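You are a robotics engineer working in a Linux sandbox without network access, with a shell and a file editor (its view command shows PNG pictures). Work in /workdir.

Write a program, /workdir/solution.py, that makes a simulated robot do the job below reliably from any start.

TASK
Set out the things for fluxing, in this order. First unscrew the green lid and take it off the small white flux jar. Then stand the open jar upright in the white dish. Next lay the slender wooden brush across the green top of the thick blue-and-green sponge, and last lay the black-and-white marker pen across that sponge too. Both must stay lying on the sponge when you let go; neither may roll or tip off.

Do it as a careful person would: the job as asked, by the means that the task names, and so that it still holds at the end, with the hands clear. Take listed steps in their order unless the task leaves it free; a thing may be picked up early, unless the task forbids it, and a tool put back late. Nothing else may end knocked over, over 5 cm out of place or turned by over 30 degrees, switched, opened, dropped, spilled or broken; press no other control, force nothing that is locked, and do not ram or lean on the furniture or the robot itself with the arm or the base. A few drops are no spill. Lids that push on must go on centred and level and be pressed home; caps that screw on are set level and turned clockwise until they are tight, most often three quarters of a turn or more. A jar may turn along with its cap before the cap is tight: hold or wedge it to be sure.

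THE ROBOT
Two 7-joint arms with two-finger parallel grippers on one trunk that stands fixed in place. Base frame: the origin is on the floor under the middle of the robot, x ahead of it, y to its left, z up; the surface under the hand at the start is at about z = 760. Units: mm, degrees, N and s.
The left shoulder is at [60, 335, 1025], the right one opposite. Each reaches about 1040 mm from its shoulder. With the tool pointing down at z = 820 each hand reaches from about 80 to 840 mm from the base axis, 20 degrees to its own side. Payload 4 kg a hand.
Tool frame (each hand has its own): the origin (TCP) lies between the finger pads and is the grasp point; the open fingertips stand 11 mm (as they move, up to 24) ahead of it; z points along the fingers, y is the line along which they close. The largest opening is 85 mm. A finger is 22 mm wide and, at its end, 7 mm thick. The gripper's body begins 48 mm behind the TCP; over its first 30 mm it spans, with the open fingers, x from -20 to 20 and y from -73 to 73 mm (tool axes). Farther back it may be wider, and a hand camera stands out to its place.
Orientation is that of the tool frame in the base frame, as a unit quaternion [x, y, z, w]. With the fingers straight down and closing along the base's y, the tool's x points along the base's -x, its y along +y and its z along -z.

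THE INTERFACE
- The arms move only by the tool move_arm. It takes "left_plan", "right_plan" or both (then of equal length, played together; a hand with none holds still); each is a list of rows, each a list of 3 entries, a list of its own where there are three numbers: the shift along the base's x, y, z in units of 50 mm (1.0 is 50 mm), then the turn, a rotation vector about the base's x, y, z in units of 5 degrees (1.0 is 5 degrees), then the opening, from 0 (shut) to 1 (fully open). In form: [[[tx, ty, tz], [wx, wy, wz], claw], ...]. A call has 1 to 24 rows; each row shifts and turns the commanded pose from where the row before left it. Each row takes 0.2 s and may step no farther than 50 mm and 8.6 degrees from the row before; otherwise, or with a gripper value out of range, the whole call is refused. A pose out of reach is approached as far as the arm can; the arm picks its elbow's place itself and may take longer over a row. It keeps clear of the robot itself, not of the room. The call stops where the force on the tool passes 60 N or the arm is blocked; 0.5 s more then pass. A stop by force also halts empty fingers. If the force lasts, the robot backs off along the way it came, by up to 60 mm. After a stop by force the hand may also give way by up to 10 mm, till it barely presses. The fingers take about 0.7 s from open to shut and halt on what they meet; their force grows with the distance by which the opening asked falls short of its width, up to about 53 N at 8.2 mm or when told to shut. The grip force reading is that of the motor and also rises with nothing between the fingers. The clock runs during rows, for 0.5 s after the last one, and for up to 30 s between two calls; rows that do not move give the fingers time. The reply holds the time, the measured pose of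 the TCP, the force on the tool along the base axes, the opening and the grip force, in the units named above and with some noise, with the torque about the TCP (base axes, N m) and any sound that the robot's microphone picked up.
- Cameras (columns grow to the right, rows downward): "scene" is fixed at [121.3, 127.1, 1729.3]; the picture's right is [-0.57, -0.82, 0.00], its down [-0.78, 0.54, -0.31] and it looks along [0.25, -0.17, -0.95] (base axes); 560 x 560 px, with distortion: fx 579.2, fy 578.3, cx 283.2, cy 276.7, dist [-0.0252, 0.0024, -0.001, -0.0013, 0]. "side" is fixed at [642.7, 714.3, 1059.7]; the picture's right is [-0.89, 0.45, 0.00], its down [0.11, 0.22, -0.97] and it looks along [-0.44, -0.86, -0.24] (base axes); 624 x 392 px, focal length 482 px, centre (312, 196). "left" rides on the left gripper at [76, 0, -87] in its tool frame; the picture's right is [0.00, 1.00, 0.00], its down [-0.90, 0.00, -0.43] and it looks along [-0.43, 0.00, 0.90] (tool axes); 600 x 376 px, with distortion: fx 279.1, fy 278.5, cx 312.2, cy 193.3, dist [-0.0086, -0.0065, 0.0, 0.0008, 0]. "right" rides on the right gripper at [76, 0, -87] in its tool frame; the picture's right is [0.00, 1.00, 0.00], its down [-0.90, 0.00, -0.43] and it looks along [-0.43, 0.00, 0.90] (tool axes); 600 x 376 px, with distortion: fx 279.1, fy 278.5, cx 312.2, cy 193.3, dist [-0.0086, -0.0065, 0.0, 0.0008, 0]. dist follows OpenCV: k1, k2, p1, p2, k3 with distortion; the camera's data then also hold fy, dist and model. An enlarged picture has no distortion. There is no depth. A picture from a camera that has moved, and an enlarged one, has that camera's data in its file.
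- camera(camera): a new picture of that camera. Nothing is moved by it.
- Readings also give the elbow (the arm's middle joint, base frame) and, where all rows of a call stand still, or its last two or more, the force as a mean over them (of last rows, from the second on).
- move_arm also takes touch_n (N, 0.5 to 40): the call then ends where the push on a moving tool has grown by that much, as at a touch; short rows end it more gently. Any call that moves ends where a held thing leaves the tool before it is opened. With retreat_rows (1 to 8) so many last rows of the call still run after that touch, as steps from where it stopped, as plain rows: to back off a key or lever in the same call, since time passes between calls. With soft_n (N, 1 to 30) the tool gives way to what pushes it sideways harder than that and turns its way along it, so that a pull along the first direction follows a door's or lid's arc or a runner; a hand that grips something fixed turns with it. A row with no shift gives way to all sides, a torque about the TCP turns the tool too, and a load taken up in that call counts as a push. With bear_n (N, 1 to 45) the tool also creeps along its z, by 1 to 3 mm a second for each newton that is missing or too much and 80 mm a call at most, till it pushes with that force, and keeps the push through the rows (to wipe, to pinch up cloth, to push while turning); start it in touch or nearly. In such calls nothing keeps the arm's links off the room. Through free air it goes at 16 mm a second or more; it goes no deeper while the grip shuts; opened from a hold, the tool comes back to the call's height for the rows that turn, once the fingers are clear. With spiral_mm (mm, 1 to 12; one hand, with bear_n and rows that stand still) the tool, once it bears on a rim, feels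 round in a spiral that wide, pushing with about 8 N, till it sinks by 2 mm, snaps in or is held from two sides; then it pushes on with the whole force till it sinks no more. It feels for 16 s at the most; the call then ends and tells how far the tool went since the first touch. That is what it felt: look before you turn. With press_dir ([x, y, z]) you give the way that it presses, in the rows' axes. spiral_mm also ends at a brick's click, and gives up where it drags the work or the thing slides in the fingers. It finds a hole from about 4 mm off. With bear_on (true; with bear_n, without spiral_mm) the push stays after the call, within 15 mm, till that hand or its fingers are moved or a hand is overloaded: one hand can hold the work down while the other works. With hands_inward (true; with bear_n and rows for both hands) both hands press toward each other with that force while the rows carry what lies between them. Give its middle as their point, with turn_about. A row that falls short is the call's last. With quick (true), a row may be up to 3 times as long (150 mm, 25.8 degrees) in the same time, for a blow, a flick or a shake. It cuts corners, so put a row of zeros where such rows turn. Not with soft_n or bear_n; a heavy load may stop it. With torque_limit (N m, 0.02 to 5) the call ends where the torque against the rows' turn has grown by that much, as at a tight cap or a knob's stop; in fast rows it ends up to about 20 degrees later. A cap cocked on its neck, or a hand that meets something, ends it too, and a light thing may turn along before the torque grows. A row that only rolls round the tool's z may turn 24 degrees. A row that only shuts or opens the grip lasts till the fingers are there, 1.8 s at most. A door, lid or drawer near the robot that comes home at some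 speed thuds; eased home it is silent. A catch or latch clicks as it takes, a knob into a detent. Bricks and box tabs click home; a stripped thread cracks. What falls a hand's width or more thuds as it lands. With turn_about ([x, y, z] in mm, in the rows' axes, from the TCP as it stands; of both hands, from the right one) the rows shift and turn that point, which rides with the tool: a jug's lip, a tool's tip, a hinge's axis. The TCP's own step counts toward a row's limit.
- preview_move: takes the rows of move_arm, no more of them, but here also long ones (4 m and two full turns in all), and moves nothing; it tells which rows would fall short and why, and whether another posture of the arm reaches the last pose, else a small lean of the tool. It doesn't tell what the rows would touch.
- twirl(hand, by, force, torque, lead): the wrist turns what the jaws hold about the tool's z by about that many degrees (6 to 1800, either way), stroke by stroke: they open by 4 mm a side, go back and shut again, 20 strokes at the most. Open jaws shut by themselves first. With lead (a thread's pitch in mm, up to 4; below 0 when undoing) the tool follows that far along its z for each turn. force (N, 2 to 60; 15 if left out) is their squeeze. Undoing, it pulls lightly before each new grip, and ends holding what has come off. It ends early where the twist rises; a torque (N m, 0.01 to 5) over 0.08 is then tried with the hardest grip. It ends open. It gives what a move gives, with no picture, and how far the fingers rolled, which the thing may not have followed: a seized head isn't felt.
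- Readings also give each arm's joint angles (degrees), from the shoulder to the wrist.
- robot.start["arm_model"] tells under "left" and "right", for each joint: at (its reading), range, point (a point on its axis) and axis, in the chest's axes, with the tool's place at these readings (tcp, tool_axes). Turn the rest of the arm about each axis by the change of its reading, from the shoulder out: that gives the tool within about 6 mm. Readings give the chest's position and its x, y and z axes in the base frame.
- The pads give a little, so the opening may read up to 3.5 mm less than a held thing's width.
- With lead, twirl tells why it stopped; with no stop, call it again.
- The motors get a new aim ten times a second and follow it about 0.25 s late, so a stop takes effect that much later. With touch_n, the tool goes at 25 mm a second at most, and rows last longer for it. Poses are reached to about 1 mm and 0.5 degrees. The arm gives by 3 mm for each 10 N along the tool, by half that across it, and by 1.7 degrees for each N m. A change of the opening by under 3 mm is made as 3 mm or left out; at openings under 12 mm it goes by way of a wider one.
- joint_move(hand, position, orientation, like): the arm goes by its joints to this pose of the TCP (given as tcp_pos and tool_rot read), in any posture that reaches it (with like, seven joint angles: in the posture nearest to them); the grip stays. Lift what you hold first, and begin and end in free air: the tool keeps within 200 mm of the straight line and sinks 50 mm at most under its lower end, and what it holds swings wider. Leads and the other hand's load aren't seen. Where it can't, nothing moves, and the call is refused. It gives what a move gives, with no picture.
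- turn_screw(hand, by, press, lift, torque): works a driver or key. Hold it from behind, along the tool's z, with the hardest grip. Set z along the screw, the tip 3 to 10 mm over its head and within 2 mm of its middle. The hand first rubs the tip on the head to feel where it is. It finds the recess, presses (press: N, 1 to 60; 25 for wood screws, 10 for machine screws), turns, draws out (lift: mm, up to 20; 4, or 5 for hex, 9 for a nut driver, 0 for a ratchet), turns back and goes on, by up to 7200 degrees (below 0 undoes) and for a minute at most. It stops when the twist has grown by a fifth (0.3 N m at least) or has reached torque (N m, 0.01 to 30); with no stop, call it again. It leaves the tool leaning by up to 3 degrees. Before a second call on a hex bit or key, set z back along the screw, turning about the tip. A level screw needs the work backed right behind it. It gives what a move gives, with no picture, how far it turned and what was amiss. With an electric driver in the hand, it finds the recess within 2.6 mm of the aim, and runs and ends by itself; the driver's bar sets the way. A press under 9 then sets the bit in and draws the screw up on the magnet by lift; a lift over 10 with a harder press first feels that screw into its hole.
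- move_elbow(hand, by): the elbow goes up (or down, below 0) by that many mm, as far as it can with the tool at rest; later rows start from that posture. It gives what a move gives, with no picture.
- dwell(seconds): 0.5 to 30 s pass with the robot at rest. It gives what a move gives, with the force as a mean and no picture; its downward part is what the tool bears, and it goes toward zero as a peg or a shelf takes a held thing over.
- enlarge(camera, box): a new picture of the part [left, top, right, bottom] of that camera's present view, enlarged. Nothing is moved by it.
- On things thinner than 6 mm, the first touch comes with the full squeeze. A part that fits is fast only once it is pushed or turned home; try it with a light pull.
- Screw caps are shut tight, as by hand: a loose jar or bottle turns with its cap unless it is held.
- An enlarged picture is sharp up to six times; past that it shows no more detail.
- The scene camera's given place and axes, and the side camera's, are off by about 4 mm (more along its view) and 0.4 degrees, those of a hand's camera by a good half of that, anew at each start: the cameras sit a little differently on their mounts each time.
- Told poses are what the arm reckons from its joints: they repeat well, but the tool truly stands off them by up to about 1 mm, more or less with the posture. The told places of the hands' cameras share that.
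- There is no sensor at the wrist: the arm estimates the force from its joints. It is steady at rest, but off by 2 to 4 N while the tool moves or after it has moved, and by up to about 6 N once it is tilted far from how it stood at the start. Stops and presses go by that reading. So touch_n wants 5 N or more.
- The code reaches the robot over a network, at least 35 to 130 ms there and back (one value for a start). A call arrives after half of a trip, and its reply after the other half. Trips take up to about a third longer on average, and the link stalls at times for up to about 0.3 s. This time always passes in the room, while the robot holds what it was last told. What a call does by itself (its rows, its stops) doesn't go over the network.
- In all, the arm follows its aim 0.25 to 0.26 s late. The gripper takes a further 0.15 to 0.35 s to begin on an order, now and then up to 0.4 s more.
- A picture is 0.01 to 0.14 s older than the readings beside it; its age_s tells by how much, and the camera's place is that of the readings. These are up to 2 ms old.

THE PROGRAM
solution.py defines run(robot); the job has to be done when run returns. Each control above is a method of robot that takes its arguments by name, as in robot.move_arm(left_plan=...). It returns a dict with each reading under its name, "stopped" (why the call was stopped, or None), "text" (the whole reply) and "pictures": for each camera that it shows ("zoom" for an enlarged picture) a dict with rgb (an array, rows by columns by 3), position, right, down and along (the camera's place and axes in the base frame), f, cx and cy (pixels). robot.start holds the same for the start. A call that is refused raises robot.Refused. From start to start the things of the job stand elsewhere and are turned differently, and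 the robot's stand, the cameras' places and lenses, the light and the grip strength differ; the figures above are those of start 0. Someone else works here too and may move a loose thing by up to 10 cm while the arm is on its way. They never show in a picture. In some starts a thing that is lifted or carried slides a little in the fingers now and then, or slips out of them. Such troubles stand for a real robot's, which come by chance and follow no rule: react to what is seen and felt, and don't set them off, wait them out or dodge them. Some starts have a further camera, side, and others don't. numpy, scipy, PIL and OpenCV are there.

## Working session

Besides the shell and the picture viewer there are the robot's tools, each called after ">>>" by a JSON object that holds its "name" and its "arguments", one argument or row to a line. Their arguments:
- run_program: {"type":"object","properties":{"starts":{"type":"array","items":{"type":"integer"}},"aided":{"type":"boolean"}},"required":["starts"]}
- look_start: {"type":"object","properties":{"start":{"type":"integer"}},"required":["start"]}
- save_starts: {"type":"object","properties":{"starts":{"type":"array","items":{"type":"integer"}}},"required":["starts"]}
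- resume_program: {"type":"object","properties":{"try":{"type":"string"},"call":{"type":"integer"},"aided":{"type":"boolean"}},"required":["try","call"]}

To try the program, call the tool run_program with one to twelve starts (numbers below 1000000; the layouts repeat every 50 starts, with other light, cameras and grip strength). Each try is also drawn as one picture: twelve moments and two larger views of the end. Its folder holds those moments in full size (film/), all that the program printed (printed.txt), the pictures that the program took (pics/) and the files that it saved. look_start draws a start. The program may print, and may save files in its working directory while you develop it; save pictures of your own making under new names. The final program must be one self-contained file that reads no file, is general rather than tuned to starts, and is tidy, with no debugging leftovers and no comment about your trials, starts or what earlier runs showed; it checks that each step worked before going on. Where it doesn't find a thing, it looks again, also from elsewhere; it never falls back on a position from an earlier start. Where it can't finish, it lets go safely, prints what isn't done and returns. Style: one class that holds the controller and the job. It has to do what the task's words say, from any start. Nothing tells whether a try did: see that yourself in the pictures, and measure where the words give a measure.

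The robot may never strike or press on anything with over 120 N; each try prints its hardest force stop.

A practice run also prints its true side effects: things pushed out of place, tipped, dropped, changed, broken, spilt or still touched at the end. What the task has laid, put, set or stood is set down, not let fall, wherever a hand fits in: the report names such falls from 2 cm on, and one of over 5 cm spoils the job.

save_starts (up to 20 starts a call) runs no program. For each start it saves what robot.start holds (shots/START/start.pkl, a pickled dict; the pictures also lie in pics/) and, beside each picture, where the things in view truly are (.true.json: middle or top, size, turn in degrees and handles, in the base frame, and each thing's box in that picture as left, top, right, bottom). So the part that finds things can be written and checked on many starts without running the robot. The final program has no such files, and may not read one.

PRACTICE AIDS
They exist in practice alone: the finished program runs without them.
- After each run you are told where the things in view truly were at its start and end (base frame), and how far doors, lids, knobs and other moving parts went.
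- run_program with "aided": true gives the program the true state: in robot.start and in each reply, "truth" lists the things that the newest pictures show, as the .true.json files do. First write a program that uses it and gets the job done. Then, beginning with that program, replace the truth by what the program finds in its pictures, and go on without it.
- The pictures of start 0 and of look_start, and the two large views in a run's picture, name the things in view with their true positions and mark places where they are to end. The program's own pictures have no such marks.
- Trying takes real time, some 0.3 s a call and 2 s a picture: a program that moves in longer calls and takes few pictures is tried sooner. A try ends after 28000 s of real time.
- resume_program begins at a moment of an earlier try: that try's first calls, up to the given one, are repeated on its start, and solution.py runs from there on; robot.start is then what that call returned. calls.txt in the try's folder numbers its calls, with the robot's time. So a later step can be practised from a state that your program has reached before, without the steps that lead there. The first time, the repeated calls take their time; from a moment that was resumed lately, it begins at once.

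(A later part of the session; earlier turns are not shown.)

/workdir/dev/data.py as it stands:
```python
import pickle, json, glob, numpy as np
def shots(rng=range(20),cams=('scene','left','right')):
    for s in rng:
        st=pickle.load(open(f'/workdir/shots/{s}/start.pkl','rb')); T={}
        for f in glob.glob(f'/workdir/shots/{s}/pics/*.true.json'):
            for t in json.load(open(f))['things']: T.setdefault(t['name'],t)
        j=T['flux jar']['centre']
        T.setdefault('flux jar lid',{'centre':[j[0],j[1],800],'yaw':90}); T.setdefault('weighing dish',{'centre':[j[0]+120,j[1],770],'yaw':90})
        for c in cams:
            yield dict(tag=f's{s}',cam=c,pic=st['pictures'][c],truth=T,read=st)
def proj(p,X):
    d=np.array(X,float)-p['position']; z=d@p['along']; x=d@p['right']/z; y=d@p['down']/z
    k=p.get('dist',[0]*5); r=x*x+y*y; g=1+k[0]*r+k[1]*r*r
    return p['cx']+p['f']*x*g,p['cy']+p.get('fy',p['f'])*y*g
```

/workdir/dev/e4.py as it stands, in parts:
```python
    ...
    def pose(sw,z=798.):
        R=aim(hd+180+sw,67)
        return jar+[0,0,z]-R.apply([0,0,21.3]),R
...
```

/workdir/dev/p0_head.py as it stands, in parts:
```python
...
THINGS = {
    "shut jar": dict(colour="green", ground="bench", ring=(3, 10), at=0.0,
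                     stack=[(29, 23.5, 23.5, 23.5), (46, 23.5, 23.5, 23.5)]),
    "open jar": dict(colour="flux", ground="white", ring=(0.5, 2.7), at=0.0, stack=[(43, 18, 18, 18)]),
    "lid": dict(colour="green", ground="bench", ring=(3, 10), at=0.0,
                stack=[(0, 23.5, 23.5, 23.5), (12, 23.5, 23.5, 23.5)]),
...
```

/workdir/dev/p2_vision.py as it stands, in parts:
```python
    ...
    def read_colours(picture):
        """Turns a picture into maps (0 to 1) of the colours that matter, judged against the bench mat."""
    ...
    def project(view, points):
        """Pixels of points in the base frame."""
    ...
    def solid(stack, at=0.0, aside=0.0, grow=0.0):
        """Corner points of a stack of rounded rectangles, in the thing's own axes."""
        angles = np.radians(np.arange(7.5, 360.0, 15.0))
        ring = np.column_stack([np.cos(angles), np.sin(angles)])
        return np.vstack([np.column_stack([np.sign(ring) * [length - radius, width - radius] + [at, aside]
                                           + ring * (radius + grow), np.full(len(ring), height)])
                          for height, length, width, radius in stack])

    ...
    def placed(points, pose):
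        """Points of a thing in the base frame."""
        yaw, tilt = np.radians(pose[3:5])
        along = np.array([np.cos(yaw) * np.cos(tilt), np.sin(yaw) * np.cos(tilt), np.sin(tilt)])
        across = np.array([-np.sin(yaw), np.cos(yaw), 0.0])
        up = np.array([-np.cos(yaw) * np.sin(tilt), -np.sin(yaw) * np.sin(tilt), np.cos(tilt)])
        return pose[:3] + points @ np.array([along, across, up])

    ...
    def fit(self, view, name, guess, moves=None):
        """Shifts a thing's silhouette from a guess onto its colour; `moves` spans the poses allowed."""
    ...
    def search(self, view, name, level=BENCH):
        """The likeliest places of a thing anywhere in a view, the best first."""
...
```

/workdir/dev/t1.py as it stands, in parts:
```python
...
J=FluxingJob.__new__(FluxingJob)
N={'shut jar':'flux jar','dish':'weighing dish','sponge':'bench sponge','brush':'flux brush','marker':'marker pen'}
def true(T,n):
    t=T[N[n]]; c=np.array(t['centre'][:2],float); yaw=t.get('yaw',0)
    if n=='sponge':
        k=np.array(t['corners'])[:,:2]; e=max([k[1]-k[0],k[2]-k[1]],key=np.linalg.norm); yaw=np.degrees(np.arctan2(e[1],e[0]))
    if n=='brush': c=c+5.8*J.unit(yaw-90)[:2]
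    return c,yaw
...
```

>>> {"name": "run_program", "arguments": {
  "starts": [0,1,2],
  "aided": true
}}

```text
start 0: the program ran to its end; ended at 193 s after 136 calls; force stops 0; side effects: none; picture: runs/011_start0/film.png
truly, at the start (base frame, mm): flux jar middle [400.0, 200.0, 781.0], turned 90.0 degrees; white weighing dish top [520.0, 200.0, 762.0], turned 90.0 degrees; flux brush middle [509.0, 0.0, 766.0], turned 90.0 degrees; bench sponge middle [352.0, -337.0, 776.0]; marker pen middle [476.0, -182.0, 769.0], turned 109.0 degrees; flux jar lid middle [400.0, 200.0, 800.0], turned 90.0 degrees; weighing dish middle [520.0, 200.0, 770.0], turned 90.0 degrees; inspection stamp middle [675.0, -170.0, 788.0], turned 100.0 degrees; clean filter cassette middle [725.0, -300.0, 766.0], turned 90.0 degrees; potentiometer shaft middle [717.0, 133.0, 780.0], turned to 150.0 degrees (shut 0.0, open 300.0); potentiometer shaft middle [722.0, 148.0, 780.0], turned to 150.0 degrees (shut 0.0, open 300.0); potentiometer shaft middle [733.0, 160.0, 780.0], turned to 150.0 degrees (shut 0.0, open 300.0); wired potentiometer middle [721.0, 132.0, 769.0], turned 165.0 degrees; wired potentiometer middle [725.0, 147.0, 769.0], turned 158.0 degrees; wired potentiometer middle [736.0, 158.0, 769.0], turned 151.0 degrees; potentiometer shaft middle [748.0, 170.0, 780.0], turned to 150.0 degrees (shut 0.0, open 300.0)
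truly, at the end (base frame, mm): flux jar middle [519.0, 199.0, 785.0], turned 88.0 degrees; white weighing dish top [520.0, 200.0, 762.0], turned 90.0 degrees; flux brush middle [357.0, -350.0, 798.0], turned 43.0 degrees; bench sponge middle [352.0, -337.0, 776.0]; marker pen middle [350.0, -317.0, 801.0], turned -137.0 degrees; weighing dish middle [520.0, 200.0, 770.0], turned 90.0 degrees; flux jar lid middle [405.0, 100.0, 766.0], turned 15.0 degrees
truly, parts that move: potentiometer shaft turns from 0 (shut) to 300 (open) degrees: 150 at the start, 150 to 150 on the way, 150 at the end; potentiometer shaft turns from 0 (shut) to 300 (open) degrees: 150 at the start, 150 to 150 on the way, 150 at the end; potentiometer shaft turns from 0 (shut) to 300 (open) degrees: 150 at the start, 150 to 150 on the way, 150 at the end; potentiometer shaft turns from 0 (shut) to 300 (open) degrees: 150 at the start, 150 to 150 on the way, 150 at the end; potentiometer shaft turns from 0 (shut) to 300 (open) degrees: 150 at the start, 150 to 150 on the way, 150 at the end; lead wire turns from 0 (shut) to 100 (open) degrees: -0.1 at the start, -0.1 to -0.1 on the way, -0.1 at the end; lead wire turns from 0 (shut) to 100 (open) degrees: -0.1 at the start, -0.1 to -0.1 on the way, -0.1 at the end; lead wire turns from 0 (shut) to 100 (open) degrees: 0.1 at the start, 0.1 to 0.1 on the way, 0.1 at the end
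All done.

start 1: the program ran to its end; ended at 178 s after 130 calls; force stops 0; side effects: none; picture: runs/011_start1/film.png
truly, at the start (base frame, mm): flux jar middle [350.0, 250.0, 781.0], turned 90.0 degrees; white weighing dish top [470.0, 250.0, 762.0], turned 90.0 degrees; flux brush middle [459.0, 50.0, 766.0], turned 90.0 degrees; bench sponge middle [314.0, -113.0, 776.0]; marker pen middle [304.0, 42.0, 769.0], turned 103.0 degrees; inspection stamp middle [625.0, -120.0, 788.0], turned 100.0 degrees; batch card middle [710.0, -140.0, 760.0], turned 93.0 degrees; clean filter cassette middle [675.0, -250.0, 766.0], turned 90.0 degrees; potentiometer shaft middle [707.0, 380.0, 778.0], turned to 150.0 degrees (shut 0.0, open 300.0); potentiometer shaft middle [721.0, 417.0, 778.0], turned to 150.0 degrees (shut 0.0, open 300.0); potentiometer shaft middle [684.0, 325.0, 778.0], turned to 150.0 degrees (shut 0.0, open 300.0); bagged potentiometer middle [690.0, 357.0, 769.0], turned 5.0 degrees; potentiometer shaft middle [698.0, 341.0, 778.0], turned to 150.0 degrees (shut 0.0, open 300.0); bagged potentiometer middle [712.0, 398.0, 768.0], turned -70.0 degrees; bagged potentiometer middle [703.0, 381.0, 766.0], turned -3.0 degrees; bagged potentiometer middle [722.0, 442.0, 768.0], turned 30.0 degrees
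truly, at the end (base frame, mm): flux jar middle [455.0, 259.0, 785.0], turned 80.0 degrees; white weighing dish top [470.0, 250.0, 762.0], turned 90.0 degrees; flux brush middle [317.0, -128.0, 798.0], turned 37.0 degrees; bench sponge middle [314.0, -113.0, 776.0]; marker pen middle [303.0, -103.0, 801.0], turned 36.0 degrees; weighing dish middle [470.0, 250.0, 770.0], turned 90.0 degrees; flux jar lid middle [359.0, 152.0, 766.0], turned 19.0 degrees; potentiometer shaft middle [684.0, 325.0, 778.0], turned to 150.0 degrees (shut 0.0, open 300.0); bagged potentiometer middle [690.0, 357.0, 769.0], turned 5.0 degrees; potentiometer shaft middle [698.0, 341.0, 778.0], turned to 150.0 degrees (shut 0.0, open 300.0); bagged potentiometer middle [688.0, 325.0, 766.0], turned 178.0 degrees; bagged potentiometer middle [703.0, 381.0, 766.0], turned -3.0 degrees; bagged potentiometer middle [712.0, 398.0, 768.0], turned -70.0 degrees; bagged potentiometer middle [701.0, 342.0, 766.0], turned -161.0 degrees; ink pad middle [710.0, -385.0, 765.0], turned -180.0 degrees; bagged potentiometer middle [718.0, 419.0, 766.0], turned -37.0 degrees
truly, parts that move: potentiometer shaft turns from 0 (shut) to 300 (open) degrees: 150 at the start, 150 to 150 on the way, 150 at the end; potentiometer shaft turns from 0 (shut) to 300 (open) degrees: 150 at the start, 150 to 150 on the way, 150 at the end; potentiometer shaft turns from 0 (shut) to 300 (open) degrees: 150 at the start, 150 to 150 on the way, 150 at the end; potentiometer shaft turns from 0 (shut) to 300 (open) degrees: 150 at the start, 150 to 150 on the way, 150 at the end; potentiometer shaft turns from 0 (shut) to 300 (open) degrees: 150 at the start, 150 to 150 on the way, 150 at the end; potentiometer shaft turns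 from 0 (shut) to 300 (open) degrees: 150 at the start, 150 to 150 on the way, 150 at the end; lead wire turns from 0 (shut) to 100 (open) degrees: -0.1 at the start, -0.1 to -0.1 on the way, -0.1 at the end; potentiometer shaft turns from 0 (shut) to 300 (open) degrees: 150 at the start, 150 to 150 on the way, 150 at the end
Setback: the left hand was stopped: stopped in row 3 (left hand): the held thing left the tool; the commanded pose is now the measured one
All done.

start 2: the program ran to its end; ended at 260 s after 188 calls; force stops 0; side effects: none; picture: runs/011_start2/film.png
truly, at the start (base frame, mm): flux jar middle [350.0, 200.0, 781.0], turned 90.0 degrees; white weighing dish top [470.0, 200.0, 762.0], turned 90.0 degrees; flux brush middle [459.0, 0.0, 766.0], turned 90.0 degrees; bench sponge middle [390.0, -418.0, 776.0]; marker pen middle [333.0, -128.0, 769.0], turned -115.0 degrees; flux jar lid middle [350.0, 200.0, 800.0], turned 90.0 degrees; weighing dish middle [470.0, 200.0, 770.0], turned 90.0 degrees; inspection stamp middle [625.0, -170.0, 788.0], turned 100.0 degrees; potentiometer shaft middle [667.0, 133.0, 780.0], turned to 150.0 degrees (shut 0.0, open 300.0); potentiometer shaft middle [672.0, 148.0, 780.0], turned to 150.0 degrees (shut 0.0, open 300.0); wired potentiometer middle [671.0, 132.0, 769.0], turned 165.0 degrees; potentiometer shaft middle [683.0, 160.0, 780.0], turned to 150.0 degrees (shut 0.0, open 300.0); wired potentiometer middle [675.0, 147.0, 769.0], turned 158.0 degrees; clean filter cassette middle [675.0, -300.0, 766.0], turned 90.0 degrees; wired potentiometer middle [686.0, 158.0, 769.0], turned 151.0 degrees; potentiometer shaft middle [698.0, 170.0, 780.0], turned to 150.0 degrees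 (shut 0.0, open 300.0)
truly, at the end (base frame, mm): flux jar middle [472.0, 202.0, 785.0], turned 88.0 degrees; white weighing dish top [471.0, 200.0, 762.0], turned 90.0 degrees; flux brush middle [380.0, -426.0, 798.0], turned -23.0 degrees; bench sponge middle [390.0, -418.0, 776.0]; marker pen middle [333.0, -128.0, 769.0], turned -115.0 degrees; clean filter cassette middle [675.0, -300.0, 766.0], turned 90.0 degrees; ink pad middle [710.0, -435.0, 765.0], turned -180.0 degrees; weighing dish middle [471.0, 200.0, 770.0], turned 90.0 degrees; inspection stamp middle [625.0, -170.0, 788.0], turned 100.0 degrees; extractor fan middle [689.0, 670.0, 860.0], turned to -0.0 degrees (shut 0.0, open 360.0); potentiometer shaft middle [707.0, 331.0, 778.0], turned to 150.0 degrees (shut 0.0, open 300.0); bagged potentiometer middle [690.0, 307.0, 769.0], turned 5.0 degrees; potentiometer shaft middle [684.0, 275.0, 778.0], turned to 150.0 degrees (shut 0.0, open 300.0); potentiometer shaft middle [698.0, 291.0, 778.0], turned to 150.0 degrees (shut 0.0, open 300.0); bagged potentiometer middle [703.0, 331.0, 766.0], turned -3.0 degrees; bagged potentiometer middle [711.0, 349.0, 768.0], turned -70.0 degrees
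truly, parts that move: potentiometer shaft turns from 0 (shut) to 300 (open) degrees: 150 at the start, 150 to 150 on the way, 150 at the end; potentiometer shaft turns from 0 (shut) to 300 (open) degrees: 150 at the start, 150 to 150 on the way, 150 at the end; potentiometer shaft turns from 0 (shut) to 300 (open) degrees: 150 at the start, 150 to 150 on the way, 150 at the end; potentiometer shaft turns from 0 (shut) to 300 (open) degrees: 150 at the start, 150 to 150 on the way, 150 at the end; extractor fan turns from 0 (shut) to 360 (open) degrees: -0 at the start, -0 to -0 on the way, -0 at the end; potentiometer shaft turns from 0 (shut) to 300 (open) degrees: 150 at the start, 150 to 150 on the way, 150 at the end; potentiometer shaft turns from 0 (shut) to 300 (open) degrees: 150 at the start, 150 to 150 on the way, 150 at the end; potentiometer shaft turns from 0 (shut) to 300 (open) degrees: 150 at the start, 150 to 150 on the way, 150 at the end
Setback: the brush is not to be seen
Setback: the brush is not to be seen
Setback: the brush is not to be seen
Setback: the brush is not to be seen
Setback: the right hand was stopped: stopped in row 6 (right hand): the held thing left the tool; the commanded pose is now the measured one
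```

```bash
cd /workdir; ls runs
```

```text
002_start0
003_start0
004_start0
005_start0
007_start1
007_start2
008_start1
009_start0
010_start0
011_start0
011_start1
011_start2
```

```bash
cd /workdir; sed -n '/set_lid_down/,$p' runs/011_start0/log.txt | grep -v "camera {" | cut -c1-170 | sed 's/<lay<<lambda>//; s/move<reach<//'
```

```text
43 move<set_lid_down<open_jar<<genexpr> R t 80.2 [406.1, 92.5, 834.2] F [-1.5, 0.3, 0.2] w 46.4 J [99, 9, 28, 46]  
      TRUE lid [405.0, 101.0, 817.0] 15.0 0
44 move<set_lid_down<open_jar<<genexpr> R t 81.5 [406.1, 92.1, 802.0] F [-0.2, 1.1, 0.1] w 46.4 J [100, 10, 24, 46]  
      TRUE lid [405.0, 100.0, 784.0] 15.0 0
45 move<set_lid_down<open_jar<<genexpr> R t 83.7 [406.0, 91.9, 784.6] F [-2.2, -1.2, 1.6] w 46.4 J [101, 11, 22, 46] STOP stopped in row 7 (right hand): the force on the 
      TRUE lid [405.0, 100.0, 767.0] 15.0 0
46 grip<release<set_lid_down<open_jar R t 84.8 [406.0, 91.9, 784.6] F [-2.2, -0.5, 0.8] w 58.4 J [101, 11, 22, 46]  
47 grip<release<set_lid_down<open_jar L t 85.8 [396.3, 207.2, 779.4] F [2.5, 1.0, 3.0] w 67.2 J [120, -49, 39, 166]  
48 move<rise<park<survey L t 88.0 [396.0, 207.2, 920.6] F [0.2, 0.1, 2.5] w 67.2 J [124, -45, 48, 146]  
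49 park<survey L t 94.4 [399.8, 430.3, 1050.1] F [1.2, 1.4, 0.9] w 67.2 J [119, -15, 48, 34]  
50 move<rise<park<survey R t 96.4 [406.4, 92.2, 920.0] F [-0.3, -0.6, 1.3] w 58.4 J [94, 7, 40, 45]  
51 park<survey R t 99.1 [399.0, -429.5, 1050.3] F [-1.4, -1.2, 1.2] w 58.4 J [119, -15, 47, 34]  
      SEEN dish [521.3, 198.2, 760.0, 90.3, 0.0]
  PRINT jar in dish [  0.82477791 121.66448438]
55 grip<stand_jar<<genexpr> L t 101.7 [399.8, 430.1, 1049.9] F [1.1, -0.8, 1.3] w 64.0 J [119, -15, 48, 34]  
56 close_in<stand_jar L t 104.4 [400.3, 199.0, 894.4] F [1.9, 1.3, 2.0] w 64.0 J [114, 12, 47, -33]  
  PRINT sight open jar 0.86 0.02 0.9
      SEEN open jar [398.6, 198.0, 760.0, 0.0, 0.0]
58 close_in<stand_jar L t 105.9 [398.5, 198.3, 832.0] F [0.7, 1.3, 1.3] w 64.0 J [119, 16, 36, -37]  
  PRINT sight open jar 0.78 0.02 0.76
      SEEN open jar [399.3, 198.1, 760.0, 0.0, 0.0]
60 close_in<stand_jar L t 107.6 [399.3, 197.8, 832.0] F [2.2, 1.2, 3.1] w 64.0 J [119, 16, 36, -37]  
61 move<feel<stand_jar<<genexpr> L t 109.3 [399.5, 197.6, 814.0] F [1.6, 1.8, 2.0] w 64.0 J [120, 17, 32, -38]  
62 grip<stand_jar<<genexpr> L t 111.4 [399.9, 197.7, 814.5] F [0.8, 2.2, -0.1] w 41.6 J [120, 17, 33, -38]  
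      TRUE jar [398.0, 198.0, 782.0] 88.0 0
64 move<rise<close_in<stand_jar L t 112.5 [399.8, 197.5, 842.9] F [0.7, 1.1, -0.1] w 41.6 J [118, 15, 38, -36]  
      TRUE jar [398.0, 198.0, 810.0] 88.0 0
65 close_in<stand_jar L t 113.9 [521.4, 198.6, 842.8] F [1.3, 1.6, 0.3] w 41.6 J [96, 15, 49, -29]  
      TRUE jar [519.0, 198.0, 810.0] 88.0 0
  PRINT sight dish 0.61 0.01 0.86
      SEEN dish [520.8, 198.9, 760.0, 90.3, 0.0]
67 close_in<stand_jar L t 114.7 [522.0, 198.3, 843.8] F [1.9, 3.3, -0.2] w 41.6 J [96, 15, 49, -29]  
68 move<feel<stand_jar<<genexpr> L t 117.5 [521.6, 198.6, 818.3] F [0.7, 0.4, 1.8] w 41.6 J [97, 17, 46, -30] STOP stopped in row 11 (left hand): the force on the tool ch
      TRUE jar [519.0, 199.0, 786.0] 88.0 0
  PRINT sight dish 0.52 0.02 0.88
      SEEN dish [521.1, 199.1, 760.0, 90.3, 0.0]
70 grip<release<stand_jar<<genexpr> L t 118.8 [521.5, 198.6, 818.3] F [0.9, 0.4, 1.4] w 53.6 J [97, 17, 46, -30]  
71 move<rise<stand_jar<<genexpr> L t 120.2 [521.6, 197.9, 889.8] F [0.3, 0.9, 0.4] w 53.6 J [93, 14, 56, -27]  
73 move<rise<park<survey L t 121.2 [521.3, 198.8, 919.9] F [2.0, 0.8, 0.4] w 53.6 J [90, 12, 60, -26]  
74 park<survey L t 125.0 [399.7, 430.0, 1050.4] F [2.9, 1.6, 3.8] w 53.6 J [119, -14, 48, 33]  
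      SEEN dish [521.0, 198.3, 760.0, 90.2, 0.0]
  PRINT jar in dish [-3.03815022 -0.67557089]
      SEEN sponge [352.0, -342.4, 760.0, 132.8, 0.0]
      SEEN marker [478.0, -189.0, 760.0, 108.3, 0.0]
78 grip<<genexpr> R t 130.9 [399.6, -429.2, 1050.0] F [0.9, 0.0, 0.1] w 28.4 J [119, -14, 47, 33]  
      SEEN brush [518.3, -3.5, 760.0, 89.4, 0.0]
79 close_in<lay R t 135.8 [520.0, 3.6, 886.8] F [-1.7, -1.8, -0.4] w 28.4 J [73, 17, 65, 41]  
  PRINT sight brush 0.98 -0.0 0.87
      SEEN brush [513.8, 2.2, 760.0, 90.2, 0.0]
81 close_in<lay R t 138.1 [514.6, 9.9, 809.0] F [0.2, 0.5, 2.0] w 28.4 J [78, 19, 56, 39]  
  PRINT sight brush 0.97 0.0 0.86
      SEEN brush [513.9, 2.0, 760.0, 90.0, 0.0]
83 close_in<lay R t 139.1 [514.7, 9.8, 809.1] F [0.1, 0.4, 1.8] w 28.4 J [78, 19, 56, 39]  
84 move<feel R t 141.4 [514.7, 9.3, 786.3] F [0.0, -1.2, 1.0] w 28.4 J [78, 20, 53, 39]  
85 grip<<genexpr> R t 142.8 [514.7, 9.1, 786.2] F [0.2, -1.3, 1.0] w 6.8 J [78, 20, 53, 39]  
87 move<rise R t 144.2 [514.9, 9.9, 834.0] F [0.8, 1.0, 1.2] w 6.8 J [76, 18, 59, 40]  
      TRUE brush [510.0, 1.0, 814.0] 90.0 90
89 close_in<lay R t 146.9 [365.6, -357.4, 833.9] F [0.0, 1.6, 0.2] w 6.8 J [129, 9, 30, 38]  
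      TRUE brush [355.0, -359.0, 812.0] 42.0 90
  PRINT sight sponge 0.72 0.0 0.39
      SEEN sponge [351.8, -332.7, 760.0, 133.2, 0.0]
91 close_in<lay R t 147.8 [365.6, -347.9, 834.4] F [-1.9, 0.2, 0.0] w 6.8 J [129, 9, 30, 37]  
      TRUE brush [356.0, -350.0, 812.0] 43.0 90
  PRINT sight sponge 0.7 0.0 0.38
      SEEN sponge [351.8, -333.0, 760.0, 133.3, 0.0]
93 close_in<lay R t 148.6 [365.7, -347.9, 834.4] F [-1.9, 0.2, 0.1] w 6.8 J [129, 9, 30, 37]  
94 move<feel R t 151.0 [367.0, -348.3, 818.3] F [1.0, 0.1, 4.7] w 6.8 J [130, 10, 26, 36]  
      TRUE brush [357.0, -351.0, 796.0] 43.0 90
  PRINT sight sponge 0.68 0.0 0.35
      SEEN sponge [351.7, -332.7, 760.0, 133.5, 0.0]
96 grip<release R t 152.3 [366.7, -348.0, 817.3] F [0.6, 1.2, 1.6] w 18.8 J [130, 10, 26, 36]  
      TRUE brush [357.0, -350.0, 798.0] 43.0 90
98 move<rise R t 153.9 [366.3, -347.9, 909.2] F [-1.6, -0.9, -0.1] w 18.8 J [123, 4, 46, 42]  
100 move<rise<park<survey R t 154.8 [366.0, -348.0, 919.0] F [0.8, 1.9, -0.1] w 18.8 J [122, 4, 48, 42]  
101 park<survey R t 156.6 [399.8, -430.0, 1050.4] F [0.7, 1.0, 0.3] w 18.8 J [119, -15, 48, 34]  
      SEEN dish [521.2, 198.2, 760.0, 90.3, 0.0]
  PRINT jar in dish [-3.00133086 -0.56748849]
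      SEEN sponge [352.2, -342.4, 760.0, 135.4, 0.0]
  PRINT on sponge brush [-17.9  -1.5] 0.7 0.8
  PRINT on sponge brush [-17.9  -1.5] 0.7 0.8
105 grip<<genexpr> R t 161.4 [399.9, -429.7, 1050.1] F [0.8, 1.1, 0.4] w 38.8 J [119, -15, 48, 34]  
      SEEN marker [478.0, -189.0, 760.0, 108.4, 0.0]
106 close_in<lay R t 165.6 [476.6, -185.1, 886.7] F [-3.0, 0.9, 1.2] w 38.8 J [101, 8, 51, -98]  
  PRINT sight marker 0.96 -0.0 0.86
      SEEN marker [475.3, -181.8, 760.0, 109.1, 0.0]
108 close_in<lay R t 167.2 [474.2, -178.8, 808.3] F [0.1, -0.8, 0.7] w 38.8 J [106, 9, 38, -99]  
      TRUE marker [453.0, -242.0, 770.0] 113.0 36
  PRINT sight marker 0.0 0.0 0.0
      SEEN marker [446.1, -228.8, 760.0, 112.7, 0.0]
110 move<rise<close_in<lay R t 169.1 [474.2, -178.8, 885.3] F [1.5, 0.3, -1.1] w 38.8 J [101, 8, 50, -98]  
111 close_in<lay R t 170.2 [444.3, -225.3, 886.2] F [0.7, 2.2, 0.0] w 38.8 J [109, 8, 47, -90]  
  PRINT sight marker 0.95 0.0 0.86
      SEEN marker [453.3, -243.0, 760.0, 113.1, 0.0]
113 close_in<lay R t 171.7 [452.0, -239.7, 808.8] F [-0.1, 1.0, 1.7] w 38.8 J [113, 10, 34, -89]  
  PRINT sight marker 0.82 0.0 0.87
      SEEN marker [452.5, -241.7, 760.0, 113.2, 0.0]
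115 close_in<lay R t 172.6 [451.8, -238.2, 808.1] F [-1.6, 0.2, 0.9] w 38.8 J [113, 10, 34, -89]  
116 move<feel R t 174.7 [451.1, -238.6, 785.7] F [-0.6, -0.2, 0.9] w 38.8 J [114, 11, 30, -90]  
117 grip<<genexpr> R t 176.3 [451.1, -238.6, 785.9] F [-0.5, -0.5, 1.0] w 16.8 J [114, 11, 31, -90]  
      TRUE marker [453.0, -242.0, 770.0] 113.0 34
119 move<rise R t 177.7 [451.1, -238.5, 833.8] F [0.3, 0.7, 1.9] w 16.8 J [112, 10, 39, -89]  
      TRUE marker [453.0, -242.0, 818.0] 113.0 34
121 close_in<lay R t 181.8 [344.0, -326.9, 834.2] F [0.3, 0.4, 2.4] w 16.8 J [132, 35, 34, 7]  
      TRUE marker [346.0, -323.0, 818.0] -135.0 35
  PRINT sight sponge 0.47 0.0 0.45
      SEEN sponge [354.3, -335.4, 760.0, 132.5, 0.0]
123 close_in<lay R t 182.7 [347.0, -319.0, 833.8] F [-1.3, -1.4, -0.1] w 16.8 J [132, 35, 34, 3]  
      TRUE marker [349.0, -316.0, 818.0] -138.0 34
  PRINT sight sponge 0.41 0.0 0.42
      SEEN sponge [354.5, -335.8, 760.0, 133.1, 0.0]
125 close_in<lay R t 183.6 [347.1, -319.9, 833.8] F [0.8, 0.9, 1.0] w 16.8 J [132, 35, 34, 4]  
126 move<feel R t 185.9 [346.8, -319.7, 817.0] F [-0.8, 0.7, 3.5] w 16.4 J [133, 39, 30, 0]  
      TRUE marker [349.0, -316.0, 801.0] -137.0 34
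  PRINT sight sponge 0.38 0.0 0.36
      SEEN sponge [354.3, -335.7, 760.0, 133.2, 0.0]
128 grip<release R t 187.2 [347.0, -319.8, 817.2] F [-0.8, 1.0, 2.5] w 28.1 J [133, 39, 30, 0]  
      TRUE marker [350.0, -317.0, 801.0] -137.0 41
130 move<rise R t 188.9 [346.5, -319.8, 908.8] F [-0.8, 1.3, -0.1] w 28.1 J [125, 21, 48, 18]  
132 move<rise<park<survey R t 189.8 [346.9, -319.5, 918.8] F [-0.1, -1.1, 0.4] w 28.1 J [124, 19, 50, 20]  
133 park<survey R t 193.2 [400.0, -429.8, 1050.3] F [0.6, -0.8, 0.9] w 28.1 J [119, -15, 48, 34]  
      SEEN dish [521.2, 198.2, 760.0, 90.2, 0.0]
  PRINT jar in dish [-3.01942816 -0.39207139]
      SEEN sponge [352.4, -342.6, 760.0, 134.6, 0.0]
  PRINT on sponge brush [-17.8  -1.7] 0.68 0.59
  PRINT on sponge marker [15.6 -9.5] 0.89 0.59
  PRINT All done.
```

View /workdir/runs/011_start0/film.png

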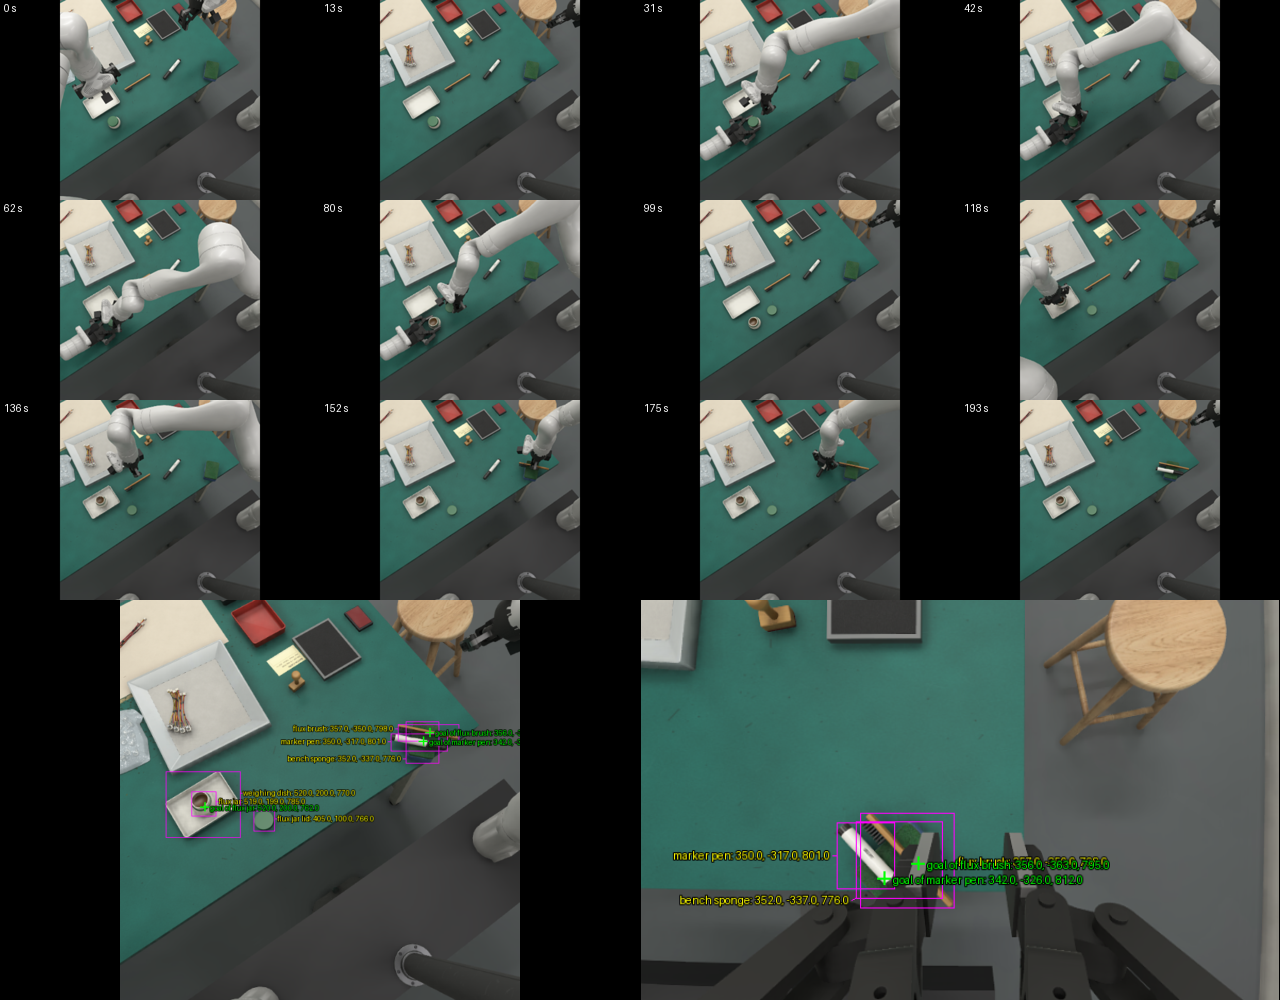

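```bash
cd /workdir; cat > dev/lg.sh <<'E'
# usage: lg.sh run pattern [n]
sed -n "/$2/,\$p" /workdir/runs/$1/log.txt | grep -v "camera {" | sed 's/<lay<<lambda>//; s/move<reach<//; s/<<genexpr>//; s/<<lambda>//; s/ F \[[^]]*, \([^],]*\)\]/ Fz \1/; s/, 0.0\]$/]/' | cut -c1-170 | head -${3:-1000}
E
sh dev/lg.sh 011_start1 'grip<stand_jar' 34; echo; sh dev/lg.sh 011_start2 'grip<<genexpr>' 110 | grep -v "park\|jar in dish\|SEEN dish"
```

```text
55 grip<stand_jar L t 101.2 [399.9, 429.8, 1049.9] Fz -3.2 w 64.5 J [119, -14, 48, 33]  
56 close_in<stand_jar L t 103.2 [348.3, 247.4, 893.5] Fz -0.7 w 64.5 J [125, 8, 43, -24]  
  PRINT sight open jar 0.8 0.02 0.78
      SEEN open jar [349.7, 250.5, 760.0, 0.0]
58 close_in<stand_jar L t 104.6 [350.2, 249.9, 831.9] Fz -1.3 w 64.5 J [130, 14, 29, -30]  
  PRINT sight open jar 0.63 0.01 0.55
      SEEN open jar [349.3, 250.5, 760.0, 0.0]
60 close_in<stand_jar L t 105.4 [350.1, 250.2, 832.2] Fz -1.3 w 64.5 J [130, 14, 29, -30]  
61 move<feel<stand_jar L t 107.1 [349.6, 250.1, 813.3] Fz -1.6 w 64.5 J [131, 16, 25, -32]  
62 grip<stand_jar L t 109.0 [349.5, 250.2, 813.6] Fz -0.6 w 41.6 J [131, 16, 25, -32]  
64 move<rise<close_in<stand_jar L t 110.0 [349.8, 250.7, 843.1] Fz -1.6 w 41.6 J [129, 13, 32, -29]  
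      TRUE jar [351.0, 251.0, 811.0] 91.0 0
65 close_in<stand_jar L t 111.2 [469.5, 256.2, 843.4] Fz -1.5 w 30.4 J [108, 15, 43, -24] STOP stopped in row 3 (left hand): the held thing left the tool; the commanded p
      TRUE jar [455.0, 259.0, 785.0] 80.0 0
  PRINT Setback: the left hand was stopped: stopped in row 3 (left hand): the held thing left the tool; the commanded pose is now the measured one
67 grip<release<let_go R t 112.4 [399.8, -430.2, 1050.2] Fz -1.0 w 71.5 J [119, -14, 48, 33]  
69 grip<release<let_go L t 113.6 [469.4, 256.2, 843.4] Fz -1.0 w 14.7 J [108, 15, 43, -24]  
70 move<rise<park<survey L t 114.9 [469.6, 256.6, 920.4] Fz 0.3 w 14.7 J [102, 10, 55, -20]  
71 park<survey L t 118.3 [400.1, 429.6, 1050.4] Fz -3.8 w 14.7 J [119, -14, 48, 34]  
      SEEN dish [468.1, 256.0, 760.0, 90.1]
  PRINT jar in dish [ 9.89796385 13.7096362 ]
      SEEN sponge [312.2, -108.5, 760.0, 127.3]
      SEEN marker [300.4, 46.1, 760.0, 103.3]
75 grip R t 124.0 [399.8, -430.1, 1050.2] Fz -0.1 w 28.8 J [119, -14, 48, 33]  
      SEEN brush [462.6, 55.5, 760.0, 90.3]
76 close_in<lay R t 128.2 [463.1, 64.3, 887.5] Fz 0.8 w 28.8 J [73, 18, 66, 33]  
  PRINT sight brush 0.97 0.0 0.87
      SEEN brush [464.0, 49.9, 760.0, 89.9]
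78 close_in<lay R t 129.8 [464.4, 58.0, 809.4] Fz 0.3 w 28.8 J [79, 20, 55, 32]  
  PRINT sight brush 0.93 0.0 0.86
      SEEN brush [464.5, 50.2, 760.0, 89.7]
80 close_in<lay R t 130.6 [465.3, 59.0, 809.7] Fz 0.8 w 28.8 J [79, 20, 55, 32]  
81 move<feel R t 132.8 [464.8, 58.9, 787.2] Fz -0.4 w 28.8 J [80, 21, 53, 31]  
82 grip R t 134.1 [464.8, 58.8, 787.2] Fz -0.4 w 6.8 J [80, 21, 53, 31]  
```

```bash
cd /workdir; sh dev/lg.sh 011_start2 'grip<stand_jar' 210 | grep -v "park\|jar in dish\|SEEN dish" | tail -n +18; ls runs/011_start2/pics/*.png | xargs -n1 basename | tr '\n' ' '
```

```text
66 move<feel<stand_jar L t 114.0 [356.2, 287.1, 813.7] Fz 0.5 w 64.3 J [132, 19, 25, -27]  
67 grip<stand_jar L t 115.9 [356.0, 287.0, 813.6] Fz 0.7 w 41.6 J [132, 19, 25, -28]  
      TRUE jar [358.0, 287.0, 782.0] 88.0 1
69 move<rise<close_in<stand_jar L t 117.1 [355.7, 286.3, 842.7] Fz -0.7 w 41.6 J [130, 15, 32, -24]  
      TRUE jar [358.0, 286.0, 811.0] 88.0 1
70 close_in<stand_jar L t 118.7 [467.7, 195.2, 843.0] Fz -1.2 w 41.6 J [106, 16, 43, -33]  
      TRUE jar [470.0, 195.0, 811.0] 88.0 1
  PRINT sight dish 0.65 0.0 0.85
72 close_in<stand_jar L t 119.7 [470.0, 202.0, 843.4] Fz -1.1 w 41.6 J [106, 16, 44, -32]  
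      TRUE jar [472.0, 202.0, 811.0] 88.0 1
  PRINT sight dish 0.63 0.0 0.86
74 close_in<stand_jar L t 120.7 [469.8, 201.9, 843.3] Fz -1.2 w 41.6 J [106, 16, 44, -32]  
75 move<feel<stand_jar L t 123.5 [469.7, 202.2, 817.9] Fz 0.1 w 41.6 J [107, 18, 40, -34] STOP stopped in row 11 (left hand): the force on the tool changed by as much as 
      TRUE jar [472.0, 202.0, 786.0] 88.0 1
  PRINT sight dish 0.52 0.0 0.89
77 grip<release<stand_jar L t 124.9 [469.7, 202.2, 817.9] Fz -0.2 w 53.8 J [107, 18, 40, -34]  
      TRUE jar [472.0, 202.0, 785.0] 88.0 0
78 move<rise<stand_jar L t 126.4 [470.1, 202.5, 890.1] Fz -0.9 w 53.8 J [103, 14, 51, -30]  
      SEEN sponge [392.3, -416.9, 760.0, 67.5]
      SEEN marker [337.4, -129.1, 760.0, 244.2, -0.0]
85 grip R t 137.6 [400.4, -429.9, 1049.7] Fz 1.5 w 28.8 J [119, -14, 47, 33]  
  PRINT Setback: the brush is not to be seen
87 grip<release<let_go R t 139.8 [400.3, -429.9, 1049.7] Fz 1.6 w 40.6 J [119, -14, 47, 33]  
89 grip<release<let_go L t 141.1 [400.5, 429.9, 1049.7] Fz -0.2 w 66.6 J [119, -14, 48, 33]  
      SEEN sponge [392.2, -418.7, 760.0, 67.6]
      SEEN marker [337.3, -129.9, 760.0, 245.3, -0.0]
93 grip R t 146.7 [400.3, -429.9, 1049.7] Fz 1.5 w 28.8 J [119, -14, 47, 33]  
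  PRINT Setback: the brush is not to be seen
95 grip<release<let_go R t 148.9 [400.3, -429.9, 1049.7] Fz 1.5 w 40.6 J [119, -14, 47, 33]  
97 grip<release<let_go L t 150.3 [400.5, 429.9, 1049.8] Fz 0.0 w 78.4 J [119, -14, 48, 33]  
      SEEN sponge [392.1, -418.6, 760.0, 67.4]
      SEEN marker [337.5, -129.3, 760.0, 244.2, -0.0]
101 grip R t 156.2 [400.3, -429.9, 1049.7] Fz 1.5 w 28.8 J [119, -14, 47, 33]  
  PRINT Setback: the brush is not to be seen
103 grip<release<let_go R t 158.5 [400.4, -429.9, 1049.8] Fz 1.5 w 40.6 J [119, -14, 47, 33]  
105 grip<release<let_go L t 159.7 [400.5, 429.9, 1049.8] Fz -0.1 w 85.1 J [119, -14, 48, 33]  
      SEEN sponge [392.2, -418.6, 760.0, 67.6]
      SEEN marker [337.3, -129.8, 760.0, 245.2, -0.0]
109 grip R t 166.2 [400.3, -429.9, 1049.7] Fz 1.6 w 28.8 J [119, -14, 47, 33]  
  PRINT Setback: the brush is not to be seen
111 grip<release<let_go R t 168.8 [400.4, -429.9, 1049.8] Fz 1.5 w 40.6 J [119, -14, 47, 33]  
113 grip<release<let_go L t 169.8 [400.5, 429.9, 1049.8] Fz 0.0 w 85.1 J [119, -14, 48, 33]  
      SEEN sponge [392.1, -418.6, 760.0, 67.5]
      SEEN marker [337.4, -130.0, 760.0, 245.3, -0.0]
117 grip R t 175.6 [400.3, -429.8, 1049.7] Fz 1.5 w 28.8 J [119, -14, 47, 33]  
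      SEEN brush [467.8, -1.6, 760.0, 90.3]
118 close_in<lay R t 179.8 [467.4, 7.1, 886.8] Fz 1.9 w 28.8 J [82, 16, 61, 38]  
  PRINT sight brush 0.96 -0.0 0.87
      SEEN brush [464.0, 2.6, 760.0, 89.9]
120 close_in<lay R t 181.4 [464.1, 11.2, 809.5] Fz 0.5 w 28.8 J [86, 19, 51, 36]  
  PRINT sight brush 0.94 0.0 0.86
      SEEN brush [464.4, 2.5, 760.0, 90.0]
122 close_in<lay R t 182.4 [464.1, 11.1, 809.4] Fz 0.2 w 28.8 J [87, 19, 51, 36]  
123 move<feel R t 184.6 [464.1, 11.0, 786.8] Fz 1.7 w 28.8 J [87, 20, 48, 35]  
124 grip R t 186.1 [464.1, 11.0, 786.9] Fz 1.7 w 6.7 J [87, 20, 48, 35]  
      TRUE brush [459.0, 0.0, 766.0] 90.0 89
126 move<rise R t 187.4 [463.9, 10.7, 834.9] Fz -0.3 w 6.7 J [85, 18, 54, 36]  
      TRUE brush [458.0, 0.0, 814.0] 90.0 89
128 close_in<lay R t 189.4 [438.5, -130.4, 834.9] Fz 0.3 w 0.0 J [107, 10, 41, 18] STOP stopped in row 6 (right hand): the held thing left the tool; the commanded pose is
      TRUE brush [441.0, -74.0, 766.0] 71.0 90
  PRINT Setback: the right hand was stopped: stopped in row 6 (right hand): the held thing left the tool; the commanded pose is now the measured one
130 grip<release<let_go R t 190.9 [438.6, -130.3, 834.9] Fz 0.7 w 14.7 J [107, 10, 41, 18]  
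132 grip<release<let_go L t 191.9 [400.4, 430.0, 1049.9] Fz -1.1 w 85.1 J [119, -14, 48, 33]  
      SEEN sponge [391.8, -423.5, 760.0, 66.6]
      SEEN marker [337.4, -129.2, 760.0, 244.2, -0.0]
138 grip R t 202.3 [399.7, -430.3, 1050.0] Fz 0.8 w 28.8 J [119, -14, 48, 33]  
      SEEN brush [449.1, -70.7, 760.0, 70.8]
139 close_in<lay R t 206.1 [451.2, -62.2, 887.7] Fz -0.6 w 28.8 J [94, 14, 55, 24]  
  PRINT sight brush 0.97 0.0 0.87
      SEEN brush [446.7, -73.2, 760.0, 70.6]
141 close_in<lay R t 207.7 [449.7, -64.8, 809.4] Fz 1.6 w 28.8 J [99, 17, 43, 22]  
  PRINT sight brush 0.92 -0.0 0.86
      SEEN brush [446.6, -72.9, 760.0, 70.7]
143 close_in<lay R t 208.7 [449.3, -64.3, 809.3] Fz 1.4 w 28.8 J [99, 17, 43, 22]  
144 move<feel R t 210.9 [448.8, -64.2, 786.2] Fz 2.1 w 28.8 J [100, 18, 40, 21]  
145 grip R t 212.3 [449.1, -65.2, 786.4] Fz 1.9 w 6.7 J [100, 18, 40, 21]  
147 move<rise R t 213.8 [449.4, -64.9, 834.9] Fz -0.8 w 0.0 J [98, 16, 47, 23] STOP stopped in row 3 (right hand): the held thing left the tool; the commanded pose is now
149 close_in<lay R t 217.6 [383.1, -442.3, 835.0] Fz -0.5 w 0.0 J [123, -5, 33, 1]  
  PRINT sight sponge 0.76 0.0 0.58
      SEEN sponge [395.5, -416.6, 760.0, 66.7]
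151 close_in<lay R t 218.6 [387.2, -434.4, 835.1] Fz 0.0 w 0.0 J [123, -4, 33, -1]  
  PRINT sight sponge 0.78 0.0 0.61
      SEEN sponge [393.5, -420.7, 760.0, 66.9]
153 close_in<lay R t 219.5 [385.4, -438.6, 834.7] Fz 0.6 w 0.0 J [123, -4, 33, 0]  
  PRINT sight sponge 0.79 0.0 0.63
      SEEN sponge [393.7, -420.2, 760.0, 66.9]
155 close_in<lay R t 220.5 [385.6, -438.5, 834.9] Fz 0.6 w 0.0 J [123, -4, 33, 0]  
156 move<feel R t 223.0 [385.5, -438.1, 817.2] Fz 2.0 w 0.0 J [124, -5, 30, 1]  
  PRINT sight sponge 0.75 0.0 0.54
      SEEN sponge [394.0, -419.8, 760.0, 67.0]
158 grip<release R t 224.4 [385.6, -438.2, 817.5] Fz 2.1 w 14.7 J [124, -5, 29, 1]  
160 move<rise R t 226.2 [385.4, -438.1, 909.9] Fz -0.7 w 14.7 J [117, -3, 48, -2]  
      SEEN sponge [391.9, -423.4, 760.0, 66.8]
      SEEN marker [337.3, -129.9, 760.0, 245.2, -0.0]
167 grip R t 235.8 [400.2, -430.0, 1049.9] Fz -0.1 w 28.8 J [119, -14, 48, 33]  
      SEEN brush [448.3, -71.2, 760.0, 71.1]
168 close_in<lay R t 240.2 [450.9, -64.7, 887.3] Fz -0.4 w 28.8 J [95, 14, 54, 24]  
  PRINT sight brush 0.95 0.0 0.87
      SEEN brush [446.2, -73.7, 760.0, 70.9]
170 close_in<lay R t 242.5 [448.6, -65.7, 809.4] Fz 0.2 w 28.8 J [100, 17, 43, 22]  
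  PRINT sight brush 0.92 -0.0 0.86
      SEEN brush [446.2, -73.6, 760.0, 70.9]
172 close_in<lay R t 243.5 [448.6, -65.7, 809.4] Fz 0.3 w 28.8 J [100, 17, 43, 22]  
173 move<feel R t 245.9 [448.5, -65.9, 787.5] Fz 1.8 w 28.8 J [101, 18, 40, 21]  
174 grip R t 247.3 [448.4, -65.9, 787.4] Fz 1.6 w 6.7 J [101, 18, 40, 21]  
176 move<rise R t 248.7 [448.4, -65.6, 835.6] Fz -0.9 w 6.7 J [98, 16, 46, 23]  
      TRUE brush [440.0, -74.0, 814.0] 71.0 90
178 close_in<lay R t 252.4 [383.6, -441.1, 834.9] Fz 1.7 w 6.7 J [124, -4, 32, 0]  
      TRUE brush [376.0, -432.0, 814.0] -23.0 89
  PRINT sight sponge 0.64 0.0 0.52
      SEEN sponge [395.5, -416.2, 760.0, 66.7]
180 close_in<lay R t 253.4 [387.8, -433.5, 835.1] Fz 1.0 w 6.7 J [123, -4, 33, -2]  
      TRUE brush [380.0, -425.0, 814.0] -23.0 89
  PRINT sight sponge 0.62 0.0 0.55
      SEEN sponge [395.3, -416.9, 760.0, 67.2]
182 close_in<lay R t 254.4 [388.2, -435.0, 835.5] Fz 1.2 w 6.7 J [123, -4, 33, -1]  
      TRUE brush [381.0, -426.0, 814.0] -23.0 90
183 move<feel R t 256.8 [387.8, -435.2, 818.3] Fz 3.4 w 6.7 J [124, -4, 30, 0]  
      TRUE brush [380.0, -426.0, 797.0] -23.0 90
  PRINT sight sponge 0.59 0.0 0.45
      SEEN sponge [395.4, -416.0, 760.0, 67.1]
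185 grip<release R t 258.2 [387.8, -435.2, 818.2] Fz 1.9 w 18.9 J [124, -4, 30, 0]  
187 move<rise R t 260.0 [387.9, -434.4, 910.0] Fz -1.3 w 18.9 J [117, -2, 48, -3]  
000_left.png 000_right.png 000_scene.png 000_side.png 005_scene.png 006_left.png 007_right.png 012_left.png 014_left.png 017_left.png 020_left.png 025_right.png 067_scene.png 068_left.png 069_right.png 072_left.png 075_left.png 078_left.png 080_left.png 085_left.png 088_left.png 090_left.png 094_left.png 097_left.png 101_scene.png 102_left.png 103_right.png 105_right.png 108_left.png 110_scene.png 111_left.png 112_right.png 114_right.png 117_left.png 119_scene.png 120_left.png 121_right.png 123_right.png 126_left.png 128_scene.png 129_left.png 130_right.png 132_right.png 135_left.png 137_scene.png 138_left.png 139_right.png 143_right.png 145_right.png 149_right.png 151_right.png 154_right.png 156_left.png 160_scene.png 161_left.png 162_right.png 165_right.png 168_right.png 172_right.png 174_right.png 176_right.png 178_right.png 181_right.png 184_right.png 186_right.png 188_right.png 191_scene.png 192_left.png 193_right.png 196_right.png 199_right.png 203_right.png 205_right.png 207_right.png 209_right.png 213_right.png 215_right.png 217_right.png 
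```

```bash
cd /workdir; cat > dev/viz.py <<'E'
import sys; sys.path.insert(0,'/workdir/dev')
from t1 import *
def outline(im,v,name,pose,col,k=1):
    t=THINGS[name]; P=J.project(v,J.placed(J.solid(t['stack'],t['at']),np.array(pose,float)))
    h=cv2.convexHull(((P+.5)*k).astype(np.float32)).astype(np.int32); cv2.polylines(im,[h],True,col,1,cv2.LINE_AA)
def load(run): return {int(d['tag'][1:]):d for d in pickle.load(open(f'/workdir/runs/{run}/data.pkl','rb'))}
def tpose(d,n):
    c,yaw=true(d['truth'],n if n!='open jar' else 'shut jar'); z=760
    if n in('brush','marker'): z=d['truth'][N[n]]['centre'][2]-(6 if n=='brush' else 9)
    return np.array([*c,z,yaw,0.])
def grid(ims,cols,out='/tmp/m.png'):
    H=max(i.shape[0] for i in ims); W=max(i.shape[1] for i in ims); rows=(len(ims)+cols-1)//cols
    o=np.zeros((rows*H,cols*W,3),np.uint8)
    for k,i in enumerate(ims): o[k//cols*H:k//cols*H+i.shape[0],k%cols*W:k%cols*W+i.shape[1]]=i
    cv2.imwrite(out,o[...,::-1])
def g3(m): return np.dstack([np.clip(m,0,1)*255]*3).astype(np.uint8)
E
cat > dev/t3.py <<'E'
from viz import *
ims=[]
D=load('011_start2'); E=load('011_start0')
d=D[82]; v=J.read_colours(d['pic'])
print([(s.pose.round().tolist(),round(s.score,2),round(s.clear,2)) for s in J.search(v,'brush')])
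u=J.project(v,np.array([464,0,765.])).astype(int)
for m in(d['pic']['rgb'],g3(v.maps['wood']),g3(v.maps['bench'])): ims.append(cv2.resize(m[u[1]-47:u[1]+47,u[0]-75:u[0]+75],None,fx=4,fy=4,interpolation=cv2.INTER_CUBIC))
for d in(D[175],D[179],D[184],E[119+1],E[124],E[127]):
    v=J.read_colours(d['pic']); im=d['pic']['rgb'].copy(); p=tpose(d,'sponge'); outline(im,v,'sponge',p,(255,0,0)); s=J.fit(v,'sponge',p); outline(im,v,'sponge',s.pose,(255,255,0)); ims.append(im)
ims+= [g3(v.maps['green']),g3(v.maps['bench']),g3(v.maps['black'])]
grid(ims,3)
E
cd dev; python3 t3.py
```

```text
[([468.0, -2.0, 760.0, 90.0, 0.0], np.float64(0.5), np.float64(0.95)), ([468.0, -2.0, 760.0, 90.0, 0.0], np.float64(0.5), np.float64(0.95)), ([468.0, -2.0, 760.0, 90.0, 0.0], np.float64(0.5), np.float64(0.95)), ([792.0, -583.0, 760.0, 91.0, 0.0], np.float64(0.39), np.float64(0.13))]
```

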